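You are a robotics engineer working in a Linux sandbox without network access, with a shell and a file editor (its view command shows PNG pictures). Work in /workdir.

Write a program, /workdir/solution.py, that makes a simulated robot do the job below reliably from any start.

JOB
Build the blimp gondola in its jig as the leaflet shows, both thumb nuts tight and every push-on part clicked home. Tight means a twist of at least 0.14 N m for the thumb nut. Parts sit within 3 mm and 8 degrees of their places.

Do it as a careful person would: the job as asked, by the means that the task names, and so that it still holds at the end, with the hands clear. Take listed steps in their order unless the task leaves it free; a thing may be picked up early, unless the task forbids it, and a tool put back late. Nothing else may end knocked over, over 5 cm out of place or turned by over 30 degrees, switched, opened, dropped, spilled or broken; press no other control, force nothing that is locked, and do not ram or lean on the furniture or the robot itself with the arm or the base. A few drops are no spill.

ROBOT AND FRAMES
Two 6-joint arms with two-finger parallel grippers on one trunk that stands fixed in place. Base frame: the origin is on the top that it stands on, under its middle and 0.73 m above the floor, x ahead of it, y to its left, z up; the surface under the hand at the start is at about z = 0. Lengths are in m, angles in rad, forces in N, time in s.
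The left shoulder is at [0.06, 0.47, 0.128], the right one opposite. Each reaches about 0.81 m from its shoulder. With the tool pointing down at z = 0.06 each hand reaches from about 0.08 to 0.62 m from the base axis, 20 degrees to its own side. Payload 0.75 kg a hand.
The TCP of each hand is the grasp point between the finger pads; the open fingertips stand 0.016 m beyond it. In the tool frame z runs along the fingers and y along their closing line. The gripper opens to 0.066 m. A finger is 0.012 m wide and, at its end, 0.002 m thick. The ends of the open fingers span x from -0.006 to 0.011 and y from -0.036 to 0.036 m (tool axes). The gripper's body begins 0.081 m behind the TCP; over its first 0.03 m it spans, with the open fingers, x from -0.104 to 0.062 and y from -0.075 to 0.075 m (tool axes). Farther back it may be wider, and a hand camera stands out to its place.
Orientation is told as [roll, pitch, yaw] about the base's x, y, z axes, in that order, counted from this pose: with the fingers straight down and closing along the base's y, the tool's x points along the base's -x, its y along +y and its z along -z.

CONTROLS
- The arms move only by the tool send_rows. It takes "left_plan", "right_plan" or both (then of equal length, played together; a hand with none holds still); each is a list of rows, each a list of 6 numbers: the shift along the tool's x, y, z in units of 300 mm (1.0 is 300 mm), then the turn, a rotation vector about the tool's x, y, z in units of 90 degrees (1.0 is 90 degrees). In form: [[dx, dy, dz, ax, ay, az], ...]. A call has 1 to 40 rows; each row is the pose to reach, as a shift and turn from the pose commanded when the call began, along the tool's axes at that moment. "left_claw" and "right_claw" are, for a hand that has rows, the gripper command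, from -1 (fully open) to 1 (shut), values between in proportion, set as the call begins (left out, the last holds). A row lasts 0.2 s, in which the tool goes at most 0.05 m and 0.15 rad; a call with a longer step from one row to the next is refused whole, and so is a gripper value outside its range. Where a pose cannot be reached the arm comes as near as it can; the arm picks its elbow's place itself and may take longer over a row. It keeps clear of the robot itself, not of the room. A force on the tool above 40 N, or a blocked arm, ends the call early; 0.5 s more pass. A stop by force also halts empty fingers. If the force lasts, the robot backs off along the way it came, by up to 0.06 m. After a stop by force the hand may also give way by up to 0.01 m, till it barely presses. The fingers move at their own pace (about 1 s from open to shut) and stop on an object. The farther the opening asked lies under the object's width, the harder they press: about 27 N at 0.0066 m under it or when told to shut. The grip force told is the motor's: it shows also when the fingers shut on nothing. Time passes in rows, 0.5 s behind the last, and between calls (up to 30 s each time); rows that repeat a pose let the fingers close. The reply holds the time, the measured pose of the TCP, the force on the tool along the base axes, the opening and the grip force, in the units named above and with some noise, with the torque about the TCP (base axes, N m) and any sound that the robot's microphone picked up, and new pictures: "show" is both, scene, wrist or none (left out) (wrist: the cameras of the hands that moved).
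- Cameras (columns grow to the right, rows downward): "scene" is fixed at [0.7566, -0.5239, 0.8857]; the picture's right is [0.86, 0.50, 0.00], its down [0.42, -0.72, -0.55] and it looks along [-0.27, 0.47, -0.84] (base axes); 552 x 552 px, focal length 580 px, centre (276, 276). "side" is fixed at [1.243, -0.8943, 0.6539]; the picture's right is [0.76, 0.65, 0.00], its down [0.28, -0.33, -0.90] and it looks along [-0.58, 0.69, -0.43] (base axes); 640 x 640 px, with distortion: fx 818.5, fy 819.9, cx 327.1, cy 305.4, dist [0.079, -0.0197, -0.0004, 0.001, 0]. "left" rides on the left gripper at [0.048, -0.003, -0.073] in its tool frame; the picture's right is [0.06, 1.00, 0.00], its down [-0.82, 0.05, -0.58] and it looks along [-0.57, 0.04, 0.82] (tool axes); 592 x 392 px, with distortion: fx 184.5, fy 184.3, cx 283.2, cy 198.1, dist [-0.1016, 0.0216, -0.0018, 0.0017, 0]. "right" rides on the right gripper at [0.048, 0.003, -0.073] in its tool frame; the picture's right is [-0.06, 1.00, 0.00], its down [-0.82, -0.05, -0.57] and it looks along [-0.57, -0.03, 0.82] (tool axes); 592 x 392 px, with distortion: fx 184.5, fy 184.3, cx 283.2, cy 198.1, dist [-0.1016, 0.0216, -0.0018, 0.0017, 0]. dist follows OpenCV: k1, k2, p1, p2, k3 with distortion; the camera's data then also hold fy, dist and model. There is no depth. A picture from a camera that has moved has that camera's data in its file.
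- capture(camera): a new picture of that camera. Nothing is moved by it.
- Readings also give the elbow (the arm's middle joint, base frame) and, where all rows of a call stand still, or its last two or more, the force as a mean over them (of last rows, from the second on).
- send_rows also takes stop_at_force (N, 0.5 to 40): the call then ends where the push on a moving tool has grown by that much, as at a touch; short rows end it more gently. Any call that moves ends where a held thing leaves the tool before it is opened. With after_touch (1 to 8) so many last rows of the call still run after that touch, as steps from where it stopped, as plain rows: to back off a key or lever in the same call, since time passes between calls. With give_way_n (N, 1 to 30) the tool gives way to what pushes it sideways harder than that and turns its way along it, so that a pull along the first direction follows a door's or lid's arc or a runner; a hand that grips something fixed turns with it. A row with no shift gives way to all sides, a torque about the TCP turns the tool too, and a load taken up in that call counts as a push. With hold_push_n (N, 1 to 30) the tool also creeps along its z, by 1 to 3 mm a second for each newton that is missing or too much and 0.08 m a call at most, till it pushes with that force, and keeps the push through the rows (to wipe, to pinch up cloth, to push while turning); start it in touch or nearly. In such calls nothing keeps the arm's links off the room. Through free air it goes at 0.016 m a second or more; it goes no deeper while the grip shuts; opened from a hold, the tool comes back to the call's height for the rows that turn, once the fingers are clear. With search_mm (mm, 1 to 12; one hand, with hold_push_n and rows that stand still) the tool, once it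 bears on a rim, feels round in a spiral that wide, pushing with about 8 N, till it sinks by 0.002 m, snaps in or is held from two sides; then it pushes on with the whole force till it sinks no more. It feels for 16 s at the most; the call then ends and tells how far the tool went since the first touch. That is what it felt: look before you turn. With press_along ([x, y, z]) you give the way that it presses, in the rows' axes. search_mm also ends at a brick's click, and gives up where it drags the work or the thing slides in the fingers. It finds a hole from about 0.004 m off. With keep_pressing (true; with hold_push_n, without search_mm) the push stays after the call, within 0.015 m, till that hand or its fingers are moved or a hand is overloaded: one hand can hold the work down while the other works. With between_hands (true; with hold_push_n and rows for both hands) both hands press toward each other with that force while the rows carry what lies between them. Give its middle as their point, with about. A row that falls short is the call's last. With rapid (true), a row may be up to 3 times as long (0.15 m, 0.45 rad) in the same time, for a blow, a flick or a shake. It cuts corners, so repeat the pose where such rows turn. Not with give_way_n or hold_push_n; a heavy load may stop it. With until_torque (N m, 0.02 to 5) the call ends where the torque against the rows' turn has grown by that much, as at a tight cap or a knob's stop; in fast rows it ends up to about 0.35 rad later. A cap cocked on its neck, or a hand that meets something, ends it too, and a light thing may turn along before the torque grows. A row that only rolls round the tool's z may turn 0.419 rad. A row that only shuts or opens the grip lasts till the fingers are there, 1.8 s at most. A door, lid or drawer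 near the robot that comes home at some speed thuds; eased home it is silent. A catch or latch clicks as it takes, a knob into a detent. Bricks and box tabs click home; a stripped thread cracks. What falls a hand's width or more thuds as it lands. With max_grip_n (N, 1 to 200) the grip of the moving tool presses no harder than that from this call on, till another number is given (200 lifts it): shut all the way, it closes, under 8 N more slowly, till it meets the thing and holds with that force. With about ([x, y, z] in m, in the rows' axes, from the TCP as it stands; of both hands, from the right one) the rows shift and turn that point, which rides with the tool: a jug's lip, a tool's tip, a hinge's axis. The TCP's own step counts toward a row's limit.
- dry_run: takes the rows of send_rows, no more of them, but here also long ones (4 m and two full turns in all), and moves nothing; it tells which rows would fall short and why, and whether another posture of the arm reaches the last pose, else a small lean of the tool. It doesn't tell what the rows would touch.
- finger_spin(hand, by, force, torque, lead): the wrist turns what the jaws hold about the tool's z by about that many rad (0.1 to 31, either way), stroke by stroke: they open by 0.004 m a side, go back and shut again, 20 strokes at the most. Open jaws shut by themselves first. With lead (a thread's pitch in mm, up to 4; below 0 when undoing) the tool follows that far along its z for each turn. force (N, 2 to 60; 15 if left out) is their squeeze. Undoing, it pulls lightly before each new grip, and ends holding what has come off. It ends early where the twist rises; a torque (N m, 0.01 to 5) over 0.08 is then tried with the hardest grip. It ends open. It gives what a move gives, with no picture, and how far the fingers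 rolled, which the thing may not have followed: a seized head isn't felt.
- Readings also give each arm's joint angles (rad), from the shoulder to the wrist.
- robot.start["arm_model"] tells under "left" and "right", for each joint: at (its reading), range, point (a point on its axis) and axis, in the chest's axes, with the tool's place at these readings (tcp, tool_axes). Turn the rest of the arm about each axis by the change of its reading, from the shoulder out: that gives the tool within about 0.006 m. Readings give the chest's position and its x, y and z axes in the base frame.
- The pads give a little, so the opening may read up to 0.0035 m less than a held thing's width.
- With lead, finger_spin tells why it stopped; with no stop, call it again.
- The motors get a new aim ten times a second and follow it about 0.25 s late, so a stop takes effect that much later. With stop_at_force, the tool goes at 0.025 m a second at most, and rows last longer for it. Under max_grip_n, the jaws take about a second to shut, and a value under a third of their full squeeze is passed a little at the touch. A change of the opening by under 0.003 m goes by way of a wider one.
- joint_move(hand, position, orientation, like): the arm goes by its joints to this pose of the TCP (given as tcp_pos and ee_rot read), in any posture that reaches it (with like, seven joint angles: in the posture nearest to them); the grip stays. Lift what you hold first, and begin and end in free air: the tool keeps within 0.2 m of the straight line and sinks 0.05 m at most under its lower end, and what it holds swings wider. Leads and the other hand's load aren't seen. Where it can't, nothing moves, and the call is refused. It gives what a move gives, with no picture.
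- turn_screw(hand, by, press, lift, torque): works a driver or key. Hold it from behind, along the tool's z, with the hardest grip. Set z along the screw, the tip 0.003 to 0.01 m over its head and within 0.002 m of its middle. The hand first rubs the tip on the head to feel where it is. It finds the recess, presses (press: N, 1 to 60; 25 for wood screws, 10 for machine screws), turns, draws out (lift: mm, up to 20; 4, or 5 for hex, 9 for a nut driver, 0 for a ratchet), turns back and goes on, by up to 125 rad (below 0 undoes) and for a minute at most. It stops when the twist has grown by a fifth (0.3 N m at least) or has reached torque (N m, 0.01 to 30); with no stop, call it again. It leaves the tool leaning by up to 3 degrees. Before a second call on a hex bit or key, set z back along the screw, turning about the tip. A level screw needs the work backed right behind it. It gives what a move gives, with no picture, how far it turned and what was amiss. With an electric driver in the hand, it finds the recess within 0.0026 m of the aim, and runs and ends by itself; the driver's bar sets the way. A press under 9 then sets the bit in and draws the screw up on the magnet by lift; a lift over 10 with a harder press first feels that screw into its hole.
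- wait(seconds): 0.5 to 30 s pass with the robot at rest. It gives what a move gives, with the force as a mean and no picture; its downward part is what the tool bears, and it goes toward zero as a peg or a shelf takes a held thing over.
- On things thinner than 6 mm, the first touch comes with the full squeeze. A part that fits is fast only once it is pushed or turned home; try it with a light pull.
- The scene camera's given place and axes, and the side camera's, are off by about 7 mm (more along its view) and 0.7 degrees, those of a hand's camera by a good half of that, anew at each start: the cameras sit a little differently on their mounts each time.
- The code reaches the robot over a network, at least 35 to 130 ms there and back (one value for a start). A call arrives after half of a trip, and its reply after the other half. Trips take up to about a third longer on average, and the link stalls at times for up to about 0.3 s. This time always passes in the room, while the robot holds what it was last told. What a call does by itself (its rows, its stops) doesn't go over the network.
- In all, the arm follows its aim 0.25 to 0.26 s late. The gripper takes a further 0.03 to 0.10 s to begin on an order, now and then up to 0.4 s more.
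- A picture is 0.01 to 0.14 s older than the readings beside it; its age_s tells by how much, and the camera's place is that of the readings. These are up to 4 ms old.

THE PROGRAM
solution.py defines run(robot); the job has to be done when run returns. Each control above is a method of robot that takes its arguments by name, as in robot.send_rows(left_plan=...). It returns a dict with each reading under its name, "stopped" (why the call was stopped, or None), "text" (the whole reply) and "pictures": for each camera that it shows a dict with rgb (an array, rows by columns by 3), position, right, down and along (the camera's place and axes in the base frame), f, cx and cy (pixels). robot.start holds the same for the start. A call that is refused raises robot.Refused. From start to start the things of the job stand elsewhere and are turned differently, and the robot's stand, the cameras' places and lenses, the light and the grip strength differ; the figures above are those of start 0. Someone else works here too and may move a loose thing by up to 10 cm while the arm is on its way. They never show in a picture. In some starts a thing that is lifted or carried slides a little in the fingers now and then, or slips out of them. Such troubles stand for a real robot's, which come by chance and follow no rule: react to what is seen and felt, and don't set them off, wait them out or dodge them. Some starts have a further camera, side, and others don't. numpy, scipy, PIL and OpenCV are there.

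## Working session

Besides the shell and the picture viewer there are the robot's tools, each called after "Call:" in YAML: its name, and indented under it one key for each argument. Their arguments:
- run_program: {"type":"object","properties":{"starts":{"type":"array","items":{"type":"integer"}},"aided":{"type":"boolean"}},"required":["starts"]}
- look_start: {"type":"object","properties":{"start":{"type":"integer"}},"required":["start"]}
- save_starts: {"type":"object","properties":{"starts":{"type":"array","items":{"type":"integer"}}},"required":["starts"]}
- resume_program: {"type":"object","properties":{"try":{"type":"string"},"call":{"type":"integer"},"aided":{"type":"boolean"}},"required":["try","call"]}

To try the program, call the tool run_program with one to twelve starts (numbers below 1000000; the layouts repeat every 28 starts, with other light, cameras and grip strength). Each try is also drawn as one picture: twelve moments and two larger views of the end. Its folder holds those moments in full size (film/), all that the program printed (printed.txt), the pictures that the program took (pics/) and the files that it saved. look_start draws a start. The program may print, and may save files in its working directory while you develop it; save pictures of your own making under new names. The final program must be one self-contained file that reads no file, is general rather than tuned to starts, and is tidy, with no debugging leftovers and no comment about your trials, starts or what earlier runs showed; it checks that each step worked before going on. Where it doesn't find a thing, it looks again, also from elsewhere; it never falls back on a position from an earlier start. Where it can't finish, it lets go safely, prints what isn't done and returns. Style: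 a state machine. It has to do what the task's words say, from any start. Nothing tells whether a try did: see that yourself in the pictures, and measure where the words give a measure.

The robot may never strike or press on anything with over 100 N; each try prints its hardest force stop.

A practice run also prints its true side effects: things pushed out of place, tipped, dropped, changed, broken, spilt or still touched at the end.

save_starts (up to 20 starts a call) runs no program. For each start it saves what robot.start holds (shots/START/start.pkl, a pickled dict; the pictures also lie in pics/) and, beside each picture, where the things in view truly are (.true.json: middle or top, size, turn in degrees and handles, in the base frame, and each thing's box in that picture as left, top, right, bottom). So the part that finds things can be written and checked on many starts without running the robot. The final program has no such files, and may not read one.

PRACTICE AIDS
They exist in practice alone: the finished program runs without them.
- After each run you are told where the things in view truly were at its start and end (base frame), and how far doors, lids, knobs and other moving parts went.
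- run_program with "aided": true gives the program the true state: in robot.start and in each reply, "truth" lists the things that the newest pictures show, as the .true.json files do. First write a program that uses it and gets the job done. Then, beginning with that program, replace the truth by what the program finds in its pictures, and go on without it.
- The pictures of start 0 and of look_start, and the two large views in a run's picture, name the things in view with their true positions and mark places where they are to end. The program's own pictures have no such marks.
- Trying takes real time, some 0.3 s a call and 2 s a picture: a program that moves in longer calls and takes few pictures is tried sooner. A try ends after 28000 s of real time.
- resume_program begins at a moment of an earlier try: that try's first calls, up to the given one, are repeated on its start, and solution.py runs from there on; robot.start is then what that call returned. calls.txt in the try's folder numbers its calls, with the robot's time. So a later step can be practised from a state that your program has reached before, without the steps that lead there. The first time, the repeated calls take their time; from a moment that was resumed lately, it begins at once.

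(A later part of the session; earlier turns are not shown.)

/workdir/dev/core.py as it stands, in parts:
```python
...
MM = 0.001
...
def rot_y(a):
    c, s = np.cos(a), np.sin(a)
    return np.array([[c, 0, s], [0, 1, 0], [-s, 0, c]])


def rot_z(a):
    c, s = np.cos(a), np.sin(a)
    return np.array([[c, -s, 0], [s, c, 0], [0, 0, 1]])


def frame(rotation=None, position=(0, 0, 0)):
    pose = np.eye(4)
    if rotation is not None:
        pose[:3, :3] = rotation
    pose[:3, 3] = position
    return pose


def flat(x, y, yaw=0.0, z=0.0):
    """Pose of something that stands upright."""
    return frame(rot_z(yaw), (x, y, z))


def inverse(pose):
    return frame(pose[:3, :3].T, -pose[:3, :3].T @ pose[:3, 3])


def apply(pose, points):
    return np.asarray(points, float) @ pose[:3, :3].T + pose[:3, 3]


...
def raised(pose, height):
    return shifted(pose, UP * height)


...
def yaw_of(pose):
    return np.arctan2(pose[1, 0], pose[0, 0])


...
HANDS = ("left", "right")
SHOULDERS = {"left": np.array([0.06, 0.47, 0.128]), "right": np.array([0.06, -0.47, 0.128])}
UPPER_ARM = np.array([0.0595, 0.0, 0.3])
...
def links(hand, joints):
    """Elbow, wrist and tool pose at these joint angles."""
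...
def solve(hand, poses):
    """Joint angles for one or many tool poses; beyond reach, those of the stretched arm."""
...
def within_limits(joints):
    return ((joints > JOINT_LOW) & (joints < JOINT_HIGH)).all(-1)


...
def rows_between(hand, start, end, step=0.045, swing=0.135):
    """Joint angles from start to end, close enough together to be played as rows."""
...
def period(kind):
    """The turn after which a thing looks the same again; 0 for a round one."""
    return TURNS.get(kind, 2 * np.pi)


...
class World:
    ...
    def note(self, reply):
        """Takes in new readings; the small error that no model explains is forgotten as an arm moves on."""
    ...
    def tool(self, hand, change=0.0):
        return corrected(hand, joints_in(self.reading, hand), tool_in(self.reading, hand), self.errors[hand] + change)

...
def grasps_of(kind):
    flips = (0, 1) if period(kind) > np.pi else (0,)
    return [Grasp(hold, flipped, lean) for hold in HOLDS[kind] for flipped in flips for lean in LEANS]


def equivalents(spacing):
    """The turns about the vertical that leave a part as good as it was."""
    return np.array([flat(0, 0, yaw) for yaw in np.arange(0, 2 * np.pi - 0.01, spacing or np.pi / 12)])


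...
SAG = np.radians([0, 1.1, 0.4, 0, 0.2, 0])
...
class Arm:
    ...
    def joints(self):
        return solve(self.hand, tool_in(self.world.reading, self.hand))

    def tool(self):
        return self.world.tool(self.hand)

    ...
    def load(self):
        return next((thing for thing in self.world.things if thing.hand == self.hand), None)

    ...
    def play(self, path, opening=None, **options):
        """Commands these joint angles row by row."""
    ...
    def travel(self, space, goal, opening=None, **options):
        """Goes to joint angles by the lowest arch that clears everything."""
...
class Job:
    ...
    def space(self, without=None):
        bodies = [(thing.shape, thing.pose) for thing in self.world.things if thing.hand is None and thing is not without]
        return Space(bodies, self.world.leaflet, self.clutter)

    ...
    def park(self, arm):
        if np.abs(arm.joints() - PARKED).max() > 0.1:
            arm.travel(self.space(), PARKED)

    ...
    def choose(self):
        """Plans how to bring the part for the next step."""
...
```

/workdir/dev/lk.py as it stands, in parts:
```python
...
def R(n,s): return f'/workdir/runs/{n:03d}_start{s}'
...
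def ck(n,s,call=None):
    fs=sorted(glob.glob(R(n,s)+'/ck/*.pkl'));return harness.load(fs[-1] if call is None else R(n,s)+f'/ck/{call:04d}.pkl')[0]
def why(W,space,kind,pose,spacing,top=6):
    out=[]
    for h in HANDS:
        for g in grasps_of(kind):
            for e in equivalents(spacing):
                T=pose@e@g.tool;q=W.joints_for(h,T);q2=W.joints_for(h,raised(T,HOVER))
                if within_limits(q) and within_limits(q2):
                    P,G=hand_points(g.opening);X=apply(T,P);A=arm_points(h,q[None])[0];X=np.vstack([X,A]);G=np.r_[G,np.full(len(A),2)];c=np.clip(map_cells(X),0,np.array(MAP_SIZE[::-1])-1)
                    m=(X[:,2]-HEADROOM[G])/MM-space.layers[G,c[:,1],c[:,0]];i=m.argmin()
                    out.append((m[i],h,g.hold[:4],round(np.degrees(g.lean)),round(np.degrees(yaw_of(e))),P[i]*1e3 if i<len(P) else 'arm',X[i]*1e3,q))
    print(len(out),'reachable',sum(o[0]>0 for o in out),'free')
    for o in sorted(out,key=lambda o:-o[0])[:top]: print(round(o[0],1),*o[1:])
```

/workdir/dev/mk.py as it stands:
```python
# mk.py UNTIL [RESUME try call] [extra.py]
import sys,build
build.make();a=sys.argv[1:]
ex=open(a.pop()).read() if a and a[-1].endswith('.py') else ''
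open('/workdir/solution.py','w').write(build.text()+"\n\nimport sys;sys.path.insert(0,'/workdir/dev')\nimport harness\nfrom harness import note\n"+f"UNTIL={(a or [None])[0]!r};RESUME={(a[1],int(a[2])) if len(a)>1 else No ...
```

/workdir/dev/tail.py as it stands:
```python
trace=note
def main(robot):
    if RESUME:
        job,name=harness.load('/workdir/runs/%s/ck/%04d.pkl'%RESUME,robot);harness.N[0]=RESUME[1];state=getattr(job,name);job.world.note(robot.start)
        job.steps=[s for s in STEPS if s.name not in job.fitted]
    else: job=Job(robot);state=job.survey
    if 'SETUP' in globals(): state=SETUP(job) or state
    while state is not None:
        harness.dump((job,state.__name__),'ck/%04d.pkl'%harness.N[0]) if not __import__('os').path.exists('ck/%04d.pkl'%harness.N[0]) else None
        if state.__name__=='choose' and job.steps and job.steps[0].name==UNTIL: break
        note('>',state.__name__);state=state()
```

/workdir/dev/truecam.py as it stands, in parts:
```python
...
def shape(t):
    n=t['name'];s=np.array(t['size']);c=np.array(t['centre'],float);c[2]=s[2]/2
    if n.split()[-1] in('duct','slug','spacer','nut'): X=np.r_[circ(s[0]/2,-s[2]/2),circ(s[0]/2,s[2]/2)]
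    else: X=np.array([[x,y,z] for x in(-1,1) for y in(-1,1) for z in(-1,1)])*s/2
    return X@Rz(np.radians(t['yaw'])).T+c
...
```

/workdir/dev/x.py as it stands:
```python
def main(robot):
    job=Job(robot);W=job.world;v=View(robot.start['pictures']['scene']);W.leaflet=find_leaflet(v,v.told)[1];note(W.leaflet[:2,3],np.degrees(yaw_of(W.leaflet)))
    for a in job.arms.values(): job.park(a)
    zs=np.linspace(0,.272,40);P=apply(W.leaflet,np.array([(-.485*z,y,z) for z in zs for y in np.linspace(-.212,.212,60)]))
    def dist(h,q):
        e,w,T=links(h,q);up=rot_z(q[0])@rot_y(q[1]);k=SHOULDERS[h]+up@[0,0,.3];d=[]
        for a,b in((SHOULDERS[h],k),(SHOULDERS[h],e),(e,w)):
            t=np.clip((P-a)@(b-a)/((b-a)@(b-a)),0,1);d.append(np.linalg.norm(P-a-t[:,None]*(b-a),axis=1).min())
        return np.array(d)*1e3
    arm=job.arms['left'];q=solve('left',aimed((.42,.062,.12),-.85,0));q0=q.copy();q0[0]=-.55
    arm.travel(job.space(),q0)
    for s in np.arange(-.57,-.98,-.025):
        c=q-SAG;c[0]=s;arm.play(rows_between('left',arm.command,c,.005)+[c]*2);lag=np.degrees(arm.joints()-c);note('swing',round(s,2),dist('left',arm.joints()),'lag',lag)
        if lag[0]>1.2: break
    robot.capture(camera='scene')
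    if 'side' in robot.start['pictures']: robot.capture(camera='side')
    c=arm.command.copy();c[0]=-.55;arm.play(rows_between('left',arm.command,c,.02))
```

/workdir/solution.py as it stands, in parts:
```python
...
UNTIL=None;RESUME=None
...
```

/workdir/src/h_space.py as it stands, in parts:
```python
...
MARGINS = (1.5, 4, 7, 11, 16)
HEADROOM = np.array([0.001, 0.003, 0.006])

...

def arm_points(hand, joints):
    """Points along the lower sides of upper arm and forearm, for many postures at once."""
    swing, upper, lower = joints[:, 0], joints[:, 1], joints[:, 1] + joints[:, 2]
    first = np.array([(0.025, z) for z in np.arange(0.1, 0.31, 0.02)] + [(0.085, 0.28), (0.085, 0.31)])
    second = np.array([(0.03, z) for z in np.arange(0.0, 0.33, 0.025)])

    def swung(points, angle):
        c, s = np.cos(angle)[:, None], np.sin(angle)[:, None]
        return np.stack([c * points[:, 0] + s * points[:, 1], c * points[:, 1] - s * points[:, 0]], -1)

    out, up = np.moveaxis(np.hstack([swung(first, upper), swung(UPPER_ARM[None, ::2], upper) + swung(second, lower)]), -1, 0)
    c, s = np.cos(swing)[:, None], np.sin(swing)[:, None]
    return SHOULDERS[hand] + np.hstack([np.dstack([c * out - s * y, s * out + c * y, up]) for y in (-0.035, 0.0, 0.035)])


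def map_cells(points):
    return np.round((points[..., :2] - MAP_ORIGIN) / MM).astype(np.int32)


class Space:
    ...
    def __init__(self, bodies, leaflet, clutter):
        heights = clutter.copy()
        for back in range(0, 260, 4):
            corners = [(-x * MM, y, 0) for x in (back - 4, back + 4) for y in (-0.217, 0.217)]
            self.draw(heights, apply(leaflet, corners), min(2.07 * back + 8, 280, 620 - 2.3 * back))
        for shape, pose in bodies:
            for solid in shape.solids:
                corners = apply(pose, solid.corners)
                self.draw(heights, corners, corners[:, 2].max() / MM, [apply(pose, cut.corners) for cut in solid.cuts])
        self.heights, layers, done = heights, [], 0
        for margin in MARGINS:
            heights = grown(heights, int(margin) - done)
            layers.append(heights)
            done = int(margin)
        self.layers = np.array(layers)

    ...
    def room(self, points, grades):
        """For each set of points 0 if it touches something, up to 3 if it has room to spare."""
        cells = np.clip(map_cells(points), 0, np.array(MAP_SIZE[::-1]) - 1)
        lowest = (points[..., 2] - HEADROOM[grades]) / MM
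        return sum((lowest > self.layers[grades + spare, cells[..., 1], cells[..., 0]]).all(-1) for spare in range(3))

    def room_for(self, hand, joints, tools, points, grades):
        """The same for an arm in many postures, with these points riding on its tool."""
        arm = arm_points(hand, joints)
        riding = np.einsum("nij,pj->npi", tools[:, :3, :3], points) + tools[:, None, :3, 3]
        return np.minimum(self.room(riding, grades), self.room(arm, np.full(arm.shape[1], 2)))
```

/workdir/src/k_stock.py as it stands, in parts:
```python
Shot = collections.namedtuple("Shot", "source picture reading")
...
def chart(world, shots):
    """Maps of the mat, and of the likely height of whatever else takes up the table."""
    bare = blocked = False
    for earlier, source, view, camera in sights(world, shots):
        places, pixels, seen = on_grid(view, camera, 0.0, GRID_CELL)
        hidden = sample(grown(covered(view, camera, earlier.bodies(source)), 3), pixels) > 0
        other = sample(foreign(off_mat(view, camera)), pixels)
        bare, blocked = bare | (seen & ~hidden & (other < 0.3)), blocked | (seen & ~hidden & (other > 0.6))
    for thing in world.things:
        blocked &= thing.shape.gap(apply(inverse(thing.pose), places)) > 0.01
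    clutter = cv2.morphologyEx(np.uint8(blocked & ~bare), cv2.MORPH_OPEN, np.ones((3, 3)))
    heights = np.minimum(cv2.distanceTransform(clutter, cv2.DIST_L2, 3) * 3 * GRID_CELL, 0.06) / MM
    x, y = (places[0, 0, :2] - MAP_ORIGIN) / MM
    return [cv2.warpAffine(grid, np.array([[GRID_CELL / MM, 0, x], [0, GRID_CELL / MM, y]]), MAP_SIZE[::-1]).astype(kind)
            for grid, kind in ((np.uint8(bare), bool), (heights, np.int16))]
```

Call:
run_program:
  starts: [11]

```text
start 11: the program ran to its end; ended at 46 s after 25 calls; force stops 0; side effects: none; picture: runs/012_start11/film.png
truly, at the start (base frame, m): gondola hull middle [0.491, -0.115, 0.029], turned 84.0 degrees; flight battery middle [0.403, -0.246, 0.01], turned 96.0 degrees; propeller duct middle [0.392, 0.186, 0.014], turned 21.0 degrees; ballast slug middle [0.637, -0.136, 0.015], turned -114.0 degrees; board spacer middle [0.511, -0.293, 0.008], turned 179.0 degrees; propeller duct middle [0.44, 0.497, 0.014], turned -30.0 degrees; ballast slug middle [0.695, -0.048, 0.015], turned 39.0 degrees; board spacer middle [0.406, -0.344, 0.008], turned -88.0 degrees; control board middle [0.644, -0.369, 0.005], turned -178.0 degrees; motor boom middle [0.679, 0.169, 0.011], turned -93.0 degrees; motor pod middle [0.609, 0.203, 0.021], turned -26.0 degrees; blimp propeller middle [0.655, 0.006, 0.011], turned 16.0 degrees; thumb nut middle [0.548, -0.332, 0.006], turned 125.0 degrees; motor pod middle [0.496, 0.272, 0.021], turned -167.0 degrees; blimp propeller middle [0.586, 0.451, 0.011], turned 8.0 degrees; thumb nut middle [0.649, -0.215, 0.006], turned 143.0 degrees
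truly, at the end (base frame, m): gondola hull middle [0.491, -0.115, 0.029], turned 84.0 degrees; flight battery middle [0.403, -0.246, 0.01], turned 96.0 degrees; propeller duct middle [0.392, 0.186, 0.014], turned 21.0 degrees; ballast slug middle [0.637, -0.136, 0.015], turned -114.0 degrees; board spacer middle [0.511, -0.293, 0.008], turned 179.0 degrees; propeller duct middle [0.44, 0.497, 0.014], turned -30.0 degrees; ballast slug middle [0.695, -0.048, 0.015], turned 39.0 degrees; board spacer middle [0.406, -0.344, 0.008], turned -88.0 degrees; control board middle [0.644, -0.369, 0.005], turned -178.0 degrees; motor boom middle [0.679, 0.169, 0.011], turned -93.0 degrees; motor pod middle [0.609, 0.203, 0.021], turned -26.0 degrees; blimp propeller middle [0.655, 0.006, 0.011], turned 16.0 degrees; thumb nut middle [0.548, -0.332, 0.006], turned 125.0 degrees; motor pod middle [0.496, 0.272, 0.021], turned -167.0 degrees; blimp propeller middle [0.586, 0.451, 0.011], turned 8.0 degrees; thumb nut middle [0.649, -0.215, 0.006], turned 143.0 degrees
calls 25 t 45.9 cpu 2 MB 380
```

```bash
cd /workdir/runs; grep -v send_rows 012_start11/log.txt | cut -c1-150; grep send_rows 012_start11/log.txt | tail -4; ls 012_start11/pics
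```

```text
[0 0s] [0.35 0.1 ] 0.7803332574685572
[1 2s]     joint_move  [335.9 107.7 218.3] F [3.8, -5.8, 2.3] w 66.1 0.0
[3 7s]     joint_move  [ 311.7 -163.8  268.4] F [5.2, 5.8, 2.4] w 66.1 0.0
[6 16s] swing -0.57 [82.46 52.81 72.14] lag [ 0.16  0.59  0.54  0.11 -0.12 -0.14]
[7 18s] swing -0.6 [80.14 48.18 68.17] lag [ 0.22  0.59  0.51 -0.12 -0.08 -0.08]
[8 19s] swing -0.62 [77.61 43.09 64.01] lag [ 0.15  0.65  0.53 -0.   -0.17 -0.09]
[9 21s] swing -0.64 [75.67 38.49 60.44] lag [ 0.16  0.63  0.52  0.   -0.14 -0.14]
[10 23s] swing -0.67 [73.7  34.13 57.28] lag [ 0.27  0.72  0.33 -0.11  0.08 -0.14]
[11 24s] swing -0.7 [72.34 29.78 54.35] lag [ 0.2   0.66  0.43 -0.12  0.04 -0.04]
[12 26s] swing -0.72 [70.31 25.22 51.57] lag [ 0.18  0.85 -0.11 -0.11  0.55 -0.12]
[13 28s] swing -0.75 [69.14 21.66 49.02] lag [ 0.21  0.91  0.15 -0.11  0.24 -0.09]
[14 29s] swing -0.77 [68.49 19.   46.78] lag [ 0.16  0.92  0.33 -0.06  0.16 -0.08]
[15 31s] swing -0.8 [68.31 17.85 44.97] lag [ 0.21  0.9   0.58 -0.11 -0.29 -0.14]
[16 33s] swing -0.82 [67.89 17.64 42.9 ] lag [ 0.18  1.01  0.25 -0.11  0.05 -0.23]
[17 34s] swing -0.85 [68.2  19.44 41.65] lag [ 0.13  1.03 -0.24 -0.11  0.51 -0.17]
[18 36s] swing -0.87 [68.91 22.43 40.66] lag [ 0.13  1.04 -0.02 -0.11  0.17 -0.17]
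[19 38s] swing -0.9 [69.89 25.47 40.36] lag [ 0.11  1.06  0.39 -0.06 -0.16 -0.19]
[20 39s] swing -0.92 [71.59 29.04 40.83] lag [ 0.14  0.98  0.55  0.   -0.23 -0.22]
[21 41s] swing -0.95 [73.32 32.85 40.97] lag [-0.02  1.    0.5   0.   -0.2  -0.2 ]
[22 42s] swing -0.97 [75.11 36.24 41.02] lag [-0.04  1.05  0.38  0.17 -0.13 -0.33]
[23 42s]     capture camera=scene taken
[24 42s]     capture camera=side taken
[20 39s]     send_rows left_plan=5 [391.3  37.1 120.4] F [1.04, -1.1, 0.43] w 66.1 0.0
[21 41s]     send_rows left_plan=5 [379.2  28.  120.4] F [-0.65, 0.6, 0.25] w 66.1 0.0
[22 42s]     send_rows left_plan=5 [368.5  20.3 120.6] F [0.63, -0.3, 0.38] w 66.1 0.1
[25 46s]     send_rows left_plan=12 [523.6 184.5 120.1] F [-1.5, 1.4, -0.4] w 66.1 0.0
000_left.json
000_left.png
000_right.json
000_right.png
000_scene.json
000_scene.png
000_side.json
000_side.png
029_scene.json
029_scene.png
030_side.json
030_side.png
```

```bash
cd /workdir/dev; python3 - <<'E'
s=open('x.py').read();a=s.index("    arm=job.arms")
s=s[:a].replace("    for a in job.arms.values(): job.park(a)\n","    for a in job.arms.values(): job.park(a)\n    W.leaflet=flat(.327,.123,.02)\n")+'''    arm=job.arms['left'];q=np.array([-.85,.55,.85,0,.5,0]);q0=q.copy();q0[1]=.3
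    arm.travel(job.space(),q0)
    for s in np.arange(.5,1.0,.025):
        c=q-SAG;c[1]=s;arm.play(rows_between('left',arm.command,c,.005)+[c]*2);lag=np.degrees(arm.joints()-c);note('j2',round(s,2),dist('left',arm.joints()),'lag',lag,arm.tool()[:3,3],W.reading['left_mean force'])
        if lag[1]<-1.0: break
    robot.capture(camera='scene')
    if 'side' in robot.start['pictures']: robot.capture(camera='side')
    arm.play(rows_between('left',arm.command,q0,.02))
'''
open('x.py','w').write(s)
E
python3 mk.py x.py
```

```text
(no output)
```

Call:
run_program:
  starts: [11]

```text
start 11: the program ran to its end; ended at 50 s after 21 calls; force stops 0; side effects: blimp leaflet is still touched; picture: runs/013_start11/film.png
truly, at the start (base frame, m): gondola hull middle [0.491, -0.115, 0.029], turned 84.0 degrees; flight battery middle [0.403, -0.246, 0.01], turned 96.0 degrees; propeller duct middle [0.392, 0.186, 0.014], turned 21.0 degrees; ballast slug middle [0.637, -0.136, 0.015], turned -114.0 degrees; board spacer middle [0.511, -0.293, 0.008], turned 179.0 degrees; propeller duct middle [0.44, 0.497, 0.014], turned -30.0 degrees; ballast slug middle [0.695, -0.048, 0.015], turned 39.0 degrees; board spacer middle [0.406, -0.344, 0.008], turned -88.0 degrees; control board middle [0.644, -0.369, 0.005], turned -178.0 degrees; motor boom middle [0.679, 0.169, 0.011], turned -93.0 degrees; motor pod middle [0.609, 0.203, 0.021], turned -26.0 degrees; blimp propeller middle [0.655, 0.006, 0.011], turned 16.0 degrees; thumb nut middle [0.548, -0.332, 0.006], turned 125.0 degrees; motor pod middle [0.496, 0.272, 0.021], turned -167.0 degrees; blimp propeller middle [0.586, 0.451, 0.011], turned 8.0 degrees; thumb nut middle [0.649, -0.215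, 0.006], turned 143.0 degrees
truly, at the end (base frame, m): gondola hull middle [0.491, -0.115, 0.029], turned 84.0 degrees; flight battery middle [0.403, -0.246, 0.01], turned 96.0 degrees; propeller duct middle [0.392, 0.186, 0.014], turned 21.0 degrees; ballast slug middle [0.637, -0.136, 0.015], turned -114.0 degrees; board spacer middle [0.511, -0.293, 0.008], turned 179.0 degrees; propeller duct middle [0.44, 0.497, 0.014], turned -30.0 degrees; ballast slug middle [0.695, -0.048, 0.015], turned 39.0 degrees; board spacer middle [0.406, -0.344, 0.008], turned -88.0 degrees; control board middle [0.644, -0.369, 0.005], turned -178.0 degrees; motor boom middle [0.679, 0.169, 0.011], turned -93.0 degrees; motor pod middle [0.609, 0.203, 0.021], turned -26.0 degrees; blimp propeller middle [0.655, 0.006, 0.011], turned 16.0 degrees; thumb nut middle [0.548, -0.332, 0.006], turned 125.0 degrees; motor pod middle [0.496, 0.272, 0.021], turned -167.0 degrees; blimp propeller middle [0.586, 0.451, 0.011], turned 8.0 degrees; thumb nut middle [0.649, -0.215, 0.006], turned 143.0 degrees
Traceback (most recent call last):
  File "/workdir/dev/harness.py", line 54, in wrapped
    try: run(Rob(robot))
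         ~~~^^^^^^^^^^^^
  File "solution.py", line 1598, in main
    c=q-SAG;c[1]=s;arm.play(rows_between('left',arm.command,c,.005)+[c]*2);lag=np.degrees(arm.joints()-c);note('j2',round(s,2),dist('left',arm.joints()),'lag',lag,arm.tool()[:3,3],W.reading['left_mean force'])
                   ~~~~~~~~^^^^^^^^^^^^^^^^^^^^^^^^^^^^^^^^^^^^^^^^^^^^^^^
  File "solution.py", line 1194, in play
    raise Setback(f"the {self.hand} arm was stopped: {reply['stopped']}")
<run_path>.Setback: the left arm was stopped: stopped in row 5 (left hand): the arm was blocked (upper arm on something outside); the commanded pose is now the measured one

calls 21 t 49.7 cpu 2 MB 380
```

```bash
cd /workdir/runs; grep -v send_rows 013_start11/log.txt | cut -c1-150; cd 013_start11/pics; python3 -c "
import cv2,glob,numpy as np
a=cv2.imread(sorted(glob.glob('*scene.png'))[-1]);b=cv2.imread(sorted(glob.glob('*side.png'))[-1])
cv2.imwrite('/workdir/dev/v/a.png',np.hstack([cv2.resize(a[:320,:320],(640,640)),b]))"
```

```text
[0 0s] [0.35 0.1 ] 0.7803332574685572
[1 2s]     joint_move  [335.5 106.9 218.8] F [7.3, -9.0, 2.8] w 66.1 0.0
[3 6s]     joint_move  [ 312.2 -163.8  268.6] F [4.7, 6.3, 2.3] w 66.1 0.0
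[6 22s] j2 0.5 [96.44 52.43 89.57] lag [ 0.03  0.36  0.9   0.33 -0.06 -0.21] [ 0.51 -0.04  0.37] [-5.13, 6.19, -2.81]
[7 24s] j2 0.52 [91.22 46.92 84.76] lag [ 0.03  0.3   0.69  0.57 -0.24 -0.41] [ 0.52 -0.05  0.35] [-1.64, 1.94, 1.36]
[8 26s] j2 0.55 [85.08 40.5  79.29] lag [-0.    0.46  0.62 -0.32  0.36  0.38] [ 0.52 -0.05  0.33] [-6.87, 7.95, -3.66]
[9 28s] j2 0.58 [80.23 35.48 75.06] lag [ 0.01  0.28  0.77 -0.57  0.05  0.64] [ 0.52 -0.06  0.32] [-4.86, 4.74, -1.3]
[10 30s] j2 0.6 [74.21 29.32 69.9 ] lag [-0.    0.38  0.77  0.45 -0.06 -0.49] [ 0.52 -0.06  0.3 ] [-5.03, 5.24, -1.32]
[11 31s] j2 0.63 [68.66 23.74 65.41] lag [-0.    0.36  0.85  0.44  0.12 -0.48] [ 0.53 -0.06  0.28] [-5.62, 6.35, -1.73]
[12 33s] j2 0.65 [63.1  18.34 60.96] lag [-0.02  0.33  0.76 -0.35 -0.16  0.52] [ 0.53 -0.06  0.26] [-4.49, 4.7, -0.75]
[13 35s] j2 0.68 [57.75 13.46 57.11] lag [-0.02  0.23  0.79  0.61 -0.05 -0.59] [ 0.53 -0.07  0.25] [-2.47, 2.84, 0.67]
[14 37s] j2 0.7 [52.42  9.37 53.43] lag [-0.    0.13  1.   -0.07 -0.21  0.38] [ 0.53 -0.07  0.23] [-2.33, 1.93, 1.27]
[15 39s] j2 0.73 [45.75  3.59 49.5 ] lag [-0.04  0.36  0.7  -0.47  0.1   0.5 ] [ 0.53 -0.07  0.21] [-1.61, 1.16, 1.69]
[16 41s] j2 0.75 [40.53  1.8  46.87] lag [-0.01  0.22  0.88 -0.3  -0.12  0.34] [ 0.53 -0.07  0.19] [-2.5, 3.3, 0.77]
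[17 42s] j2 0.78 [34.31  0.82 44.68] lag [-0.01  0.33  0.9  -0.21 -0.2   0.39] [ 0.54 -0.07  0.17] [-3.49, 3.54, 0.53]
[18 44s] j2 0.8 [28.49  3.66 43.19] lag [-0.05  0.36  0.86  0.1  -0.01  0.08] [ 0.54 -0.07  0.15] [-6.41, 6.99, -0.07]
[19 46s] j2 0.83 [24.22  1.44 43.05] lag [-0.02 -0.    0.94  0.82  0.05 -0.8 ] [ 0.54 -0.07  0.14] [-7.68, 9.23, 0.35]
[20 48s] j2 0.85 [21.81  3.63 42.67] lag [-0.05 -0.81  0.97  0.74 -0.33 -0.81] [ 0.54 -0.07  0.13] [-6.16, 7.07, 3.71]
[21 50s] Traceback (most recent call last):
  File "/workdir/dev/harness.py", line 54, in wrapped
    try: run(Rob(robot))
         ~~~^^^^^^^^^^^^
  File "solution.py", line 1598, in main
    c=q-SAG;c[1]=s;arm.play(rows_between('left',arm.command,c,.005)+[c]*2);lag=np.degrees(arm.joints()-c);note('j2',round(s,2),dist('left',arm.joints(
                   ~~~~~~~~^^^^^^^^^^^^^^^^^^^^^^^^^^^^^^^^^^^^^^^^^^^^^^^
  File "solution.py", line 1194, in play
    raise Setback(f"the {self.hand} arm was stopped: {reply['stopped']}")
<run_path>.Setback: the left arm was stopped: stopped in row 5 (left hand): the arm was blocked (upper arm on something outside); the commanded pose i
```

View /workdir/dev/v/a.png

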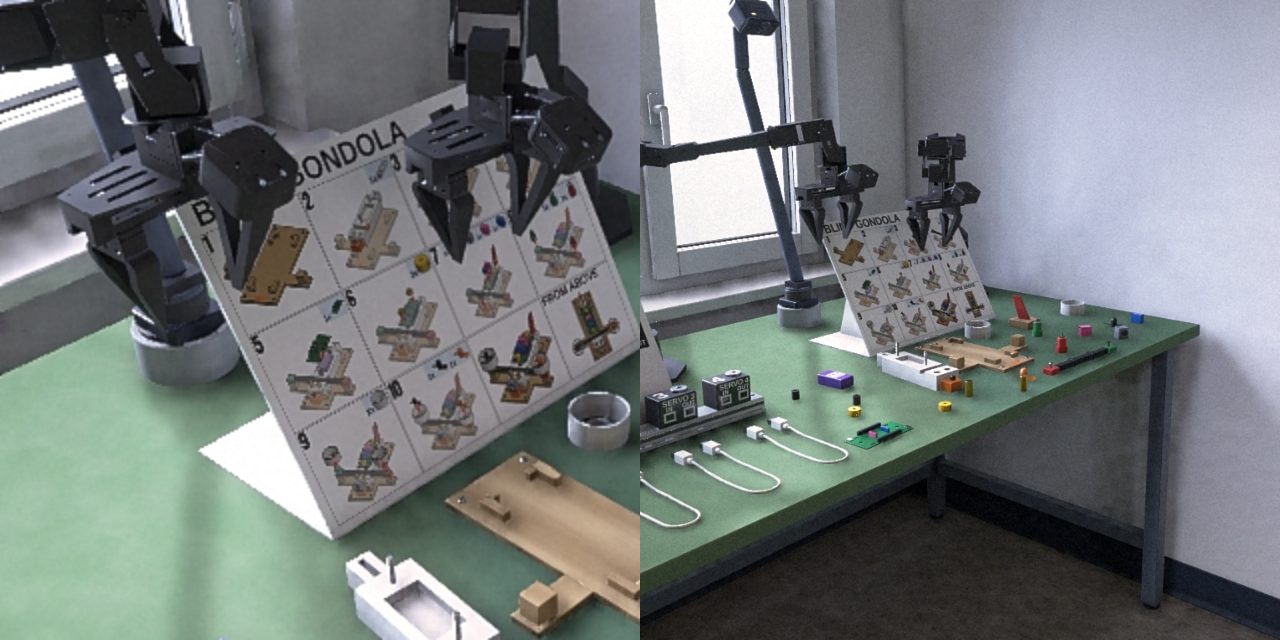

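```bash
cd /workdir/dev
cat > t.py <<'E'
from lk import *
LAY=pickle.load(open('lay.pkl','rb'))
zs=np.linspace(0,.272,40);S=np.array([(-.485*z,y,z) for z in zs for y in np.linspace(-.212,.212,60)])
def dist(h,q,P):
    e,w,T=links(h,q);up=rot_z(q[0])@rot_y(q[1]);k=SHOULDERS[h]+up@[0,0,.3]
    d=[]
    for a,b in((SHOULDERS[h],k),(k,e),(e,w)):
        t=np.clip((P-a)@(b-a)/((b-a)@(b-a)),0,1);d.append(np.linalg.norm(P-a-t[:,None]*(b-a),axis=1).min())
    return np.array(d)
for s in (2,3,4,6,8,11,13,21):
    L,lf,cam=LAY[s];J=[P for k,P in L if k=='jig'][0];P=apply(lf,S);o=[]
    for kind,pl in(('hull',(0,0,8)),('battery',(-24,0,28)),('nut',(-66,0,56)),('nut',(18,0,56)),('fin',(-99,0,32)),('gyro',(-38,0,56)),('green pod',(40,-100,42))):
        G=J@frame(None,np.array(pl)*MM);b={'left':(0,),'right':(0,)}
        for h in HANDS:
            for g in grasps_of(kind):
                if kind=='nut' and abs(g.lean)>.15: continue
                for e in equivalents(period(kind)):
                    T=G@e@g.tool;q=solve(h,T)
                    if within_limits(q) and within_limits(solve(h,raised(T,.04))): d=dist(h,q,P);b[h]=max(b[h],(d.min(),d.argmin(),round(np.degrees(g.lean))))
        o.append('%s %d%s/%d'%(kind[:4],b['left'][0]*1e3,'' if len(b['left'])<2 else 'ukf'[b['left'][1]]+str(b['left'][2]),b['right'][0]*1e3))
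    print(s,(lf[:2,3]*1e3).round(),round(np.degrees(yaw_of(lf))),*o)
E
python3 t.py
```

```text
2 [291. 112.] 2 hull 59u-36/32 batt 68u-36/34 nut 69u-8/0 nut 47u-8/0 fin 76u-15/27 gyro 103u50/177 gree 56u50/257
3 [276.  57.] -5 hull 71k-8/45 batt 72u-8/47 nut 88f-8/0 nut 76u-8/0 fin 75f-8/46 gyro 135f50/180 gree 87u50/244
4 [291.  36.] -10 hull 47f-22/53 batt 54f-22/54 nut 69f-8/0 nut 61k-8/0 fin 58f-8/55 gyro 114f50/180 gree 77k50/242
6 [275. 105.] 1 hull 61u-36/45 batt 69u43/45 nut 73u-8/0 nut 57u-8/0 fin 81f22/42 gyro 107u50/188 gree 66u50/263
8 [285. 108.] 0 hull 60f43/42 batt 68u-36/45 nut 69u-8/0 nut 46u-8/0 fin 76u-15/38 gyro 103u50/186 gree 56u50/262
11 [327. 123.] 1 hull 51f22/10 batt 56f22/8 nut 70f-8/0 nut 17u-8/0 fin 60f8/17 gyro 94f50/162 gree 44u50/251
13 [283.  52.] -8 hull 56f-22/54 batt 61f-22/57 nut 75f-8/0 nut 65u-8/0 fin 66f-8/54 gyro 118f50/187 gree 78u50/250
21 [256.  92.] 1 hull 81u-29/58 batt 88u-29/59 nut 99u-8/0 nut 83u-8/0 fin 92u-8/56 gyro 129u50/175 gree 88u50/259
```

```bash
cd /workdir; python3 - <<'E'
p='/workdir/src/h_space.py';s=open(p).read()
a=s.index('def arm_points');b=s.index('def map_cells')
s=s[:a]+'''def arm_points(hand, joints):
    """Points along the middle of upper arm and forearm, for many postures at once."""
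    swing, upper, lower = joints[:, 0], joints[:, 1], joints[:, 1] + joints[:, 2]
    first = np.array([(0.0, z) for z in np.arange(0.1, 0.31, 0.02)] + [(0.02, 0.3), (0.04, 0.3)])
    second = np.array([(0.005, z) for z in np.arange(0.0, 0.31, 0.02)])

    def swung(points, angle):
        c, s = np.cos(angle)[:, None], np.sin(angle)[:, None]
        return np.stack([c * points[:, 0] + s * points[:, 1], c * points[:, 1] - s * points[:, 0]], -1)

    out, up = np.moveaxis(np.hstack([swung(first, upper), swung(UPPER_ARM[None, ::2], upper) + swung(second, lower)]), -1, 0)
    return SHOULDERS[hand] + np.dstack([np.cos(swing)[:, None] * out, np.sin(swing)[:, None] * out, up])


'''+s[b:]
s=s.replace("        heights = clutter.copy()\n","        heights, self.to_sheet = clutter.copy(), inverse(leaflet @ frame(rot_y(-0.452)))\n")
s=s.replace("        arm = arm_points(hand, joints)\n","""        arm = apply(self.to_sheet, arm_points(hand, joints))
        gap = np.linalg.norm(arm - np.clip(arm, [0, -0.212, 0], [0, 0.212, 0.302]), axis=2).min(1)
""").replace("self.room(arm, np.full(arm.shape[1], 2)))","np.digitize(gap, LINK_GAPS))").replace("HEADROOM =","LINK_GAPS = (0.03, 0.04, 0.052)\nHEADROOM =")
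open(p,'w').write(s)
p='/workdir/src/k_stock.py';s=open(p).read()
s=s.replace('''        blocked &= thing.shape.gap(apply(inverse(thing.pose), places)) > 0.01
''','''        bare |= thing.shape.gap(apply(inverse(thing.pose), places)) < 0.01
    bare |= (cv2.morphologyEx(np.uint8(bare), cv2.MORPH_CLOSE, np.ones((7, 7))) > 0) & ~blocked
''');open(p,'w').write(s)
p='/workdir/dev/lk.py';s=open(p).read().replace("A=arm_points(h,q[None])[0];X=np.vstack([X,A]);G=np.r_[G,np.full(len(A),2)];","");open(p,'w').write(s)
E
cd dev;  python3 mk.py "rear spacer"; cat > t.py <<'E'
from lk import *
import time
for s in(0,5):
    J=ck(11,s);W=J.world;shots=[]
    for f in sorted(glob.glob(R(11,s)+'/looks/*.pkl'))[:13]:
        w,src,pic=harness.load(f);shots.append(Shot(src,pic,w.reading))
    J.mat,J.clutter=chart(W,shots);core.trace=print;t0=time.time();J.choose();print(time.time()-t0)
E
python3 t.py
```

```text
=== plan hull 5.1 [('right', (-3, 0, 10, 0), 0, array([ 400., -100.])), ('left', (-3, 0, 10, 0), 29, array([481.11,  59.31]))]
6.2989935874938965
=== plan hull 5.5 [('right', (-3, 0, 10, 0), 43, array([487.88,  54.09]))]
12.501847267150879
```

Call:
run_program:
  starts: [0,5]

```text
start 0: the program ran to its end; ended at 371 s after 118 calls; force stops 0; side effects: blimp slug is still touched; picture: runs/014_start0/film.png
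truly, at the start (base frame, m): gondola hull middle [0.5, -0.131, 0.029], turned 79.0 degrees; flight battery middle [0.576, -0.243, 0.01], turned 118.0 degrees; propeller duct middle [0.662, 0.48, 0.014], turned 102.0 degrees; ballast slug middle [0.58, -0.344, 0.015], turned 77.0 degrees; board spacer middle [0.493, -0.236, 0.008], turned 88.0 degrees; propeller duct middle [0.552, 0.341, 0.014], turned 147.0 degrees; ballast slug middle [0.596, -0.029, 0.015], turned -167.0 degrees; board spacer middle [0.4, -0.204, 0.008], turned -93.0 degrees; control board middle [0.343, -0.328, 0.005], turned -90.0 degrees; motor boom middle [0.699, 0.084, 0.011], turned 92.0 degrees; motor pod middle [0.614, 0.135, 0.021], turned 35.0 degrees; blimp propeller middle [0.671, 0.256, 0.011], turned -35.0 degrees; thumb nut middle [0.446, -0.047, 0.006], turned -37.0 degrees; motor pod middle [0.343, 0.137, 0.021], turned -122.0 degrees; blimp propeller middle [0.446, 0.176, 0.011], turned 20.0 degrees; thumb nut middle [0.433, -0.251, 0.006], turned -56.0 degrees
truly, at the end (base frame, m): gondola hull middle [0.479, 0.061, 0.037], turned 90.0 degrees; flight battery middle [0.461, 0.06, 0.038], turned -90.0 degrees; propeller duct middle [0.662, 0.48, 0.014], turned 102.0 degrees; ballast slug middle [0.55, 0.048, 0.039], turned 25.0 degrees; board spacer middle [0.493, -0.236, 0.008], turned 88.0 degrees; propeller duct middle [0.552, 0.341, 0.014], turned 147.0 degrees; ballast slug middle [0.551, 0.074, 0.039], turned 143.0 degrees; board spacer middle [0.4, -0.204, 0.008], turned -93.0 degrees; control board middle [0.343, -0.328, 0.005], turned -90.0 degrees; motor boom middle [0.699, 0.084, 0.011], turned 92.0 degrees; motor pod middle [0.614, 0.135, 0.021], turned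 35.0 degrees; blimp propeller middle [0.671, 0.256, 0.011], turned -35.0 degrees; thumb nut middle [0.446, -0.047, 0.006], turned -37.0 degrees; motor pod middle [0.343, 0.137, 0.021], turned -122.0 degrees; blimp propeller middle [0.446, 0.176, 0.011], turned 20.0 degrees; thumb nut middle [0.433, -0.251, 0.006], turned -56.0 degrees
calls 118 t 370.8 cpu 53 MB 428

start 5: the program ran to its end; ended at 137 s after 34 calls; force stops 0; side effects: none; picture: runs/014_start5/film.png
truly, at the start (base frame, m): gondola hull middle [0.465, -0.075, 0.029], turned 58.0 degrees; flight battery middle [0.669, -0.125, 0.01], turned 175.0 degrees; propeller duct middle [0.503, 0.396, 0.014], turned -22.0 degrees; ballast slug middle [0.6, -0.302, 0.015], turned -39.0 degrees; board spacer middle [0.564, -0.31, 0.008], turned -121.0 degrees; propeller duct middle [0.387, 0.163, 0.014], turned 83.0 degrees; ballast slug middle [0.408, -0.181, 0.015], turned 170.0 degrees; board spacer middle [0.424, -0.231, 0.008], turned -14.0 degrees; control board middle [0.66, -0.233, 0.005], turned 173.0 degrees; motor boom middle [0.676, 0.122, 0.011], turned 79.0 degrees; motor pod middle [0.642, 0.372, 0.021], turned -99.0 degrees; blimp propeller middle [0.49, 0.49, 0.011], turned 22.0 degrees; thumb nut middle [0.618, -0.074, 0.006], turned -121.0 degrees; motor pod middle [0.574, 0.207, 0.021], turned 90.0 degrees; blimp propeller middle [0.637, 0.423, 0.011], turned 158.0 degrees; thumb nut middle [0.717, -0.278, 0.006], turned 73.0 degrees
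truly, at the end (base frame, m): gondola hull middle [0.477, 0.066, 0.044], turned 91.0 degrees; flight battery middle [0.669, -0.125, 0.01], turned 175.0 degrees; propeller duct middle [0.503, 0.396, 0.014], turned -22.0 degrees; ballast slug middle [0.6, -0.302, 0.015], turned -39.0 degrees; board spacer middle [0.564, -0.31, 0.008], turned -121.0 degrees; propeller duct middle [0.387, 0.163, 0.014], turned 83.0 degrees; ballast slug middle [0.408, -0.181, 0.015], turned 170.0 degrees; board spacer middle [0.424, -0.231, 0.008], turned -14.0 degrees; control board middle [0.66, -0.233, 0.005], turned 173.0 degrees; motor boom middle [0.676, 0.122, 0.011], turned 79.0 degrees; motor pod middle [0.642, 0.372, 0.021], turned -99.0 degrees; blimp propeller middle [0.49, 0.49, 0.011], turned 22.0 degrees; thumb nut middle [0.618, -0.074, 0.006], turned -121.0 degrees; motor pod middle [0.574, 0.207, 0.021], turned 90.0 degrees; blimp propeller middle [0.637, 0.423, 0.011], turned 158.0 degrees; thumb nut middle [0.717, -0.278, 0.006], turned 73.0 degrees
Traceback (most recent call last):
  File "/workdir/dev/harness.py", line 54, in wrapped
    try: run(Rob(robot))
         ~~~^^^^^^^^^^^^
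  File "solution.py", line 1586, in main
    note('>',state.__name__);state=state()
                                   ~~~~~^^
  File "solution.py", line 1467, in choose
    self.move, self.arm = moves[0], self.arms[moves[0].hand]
                          ~~~~~^^^
IndexError: list index out of range

calls 34 t 137.3 cpu 58 MB 426
```

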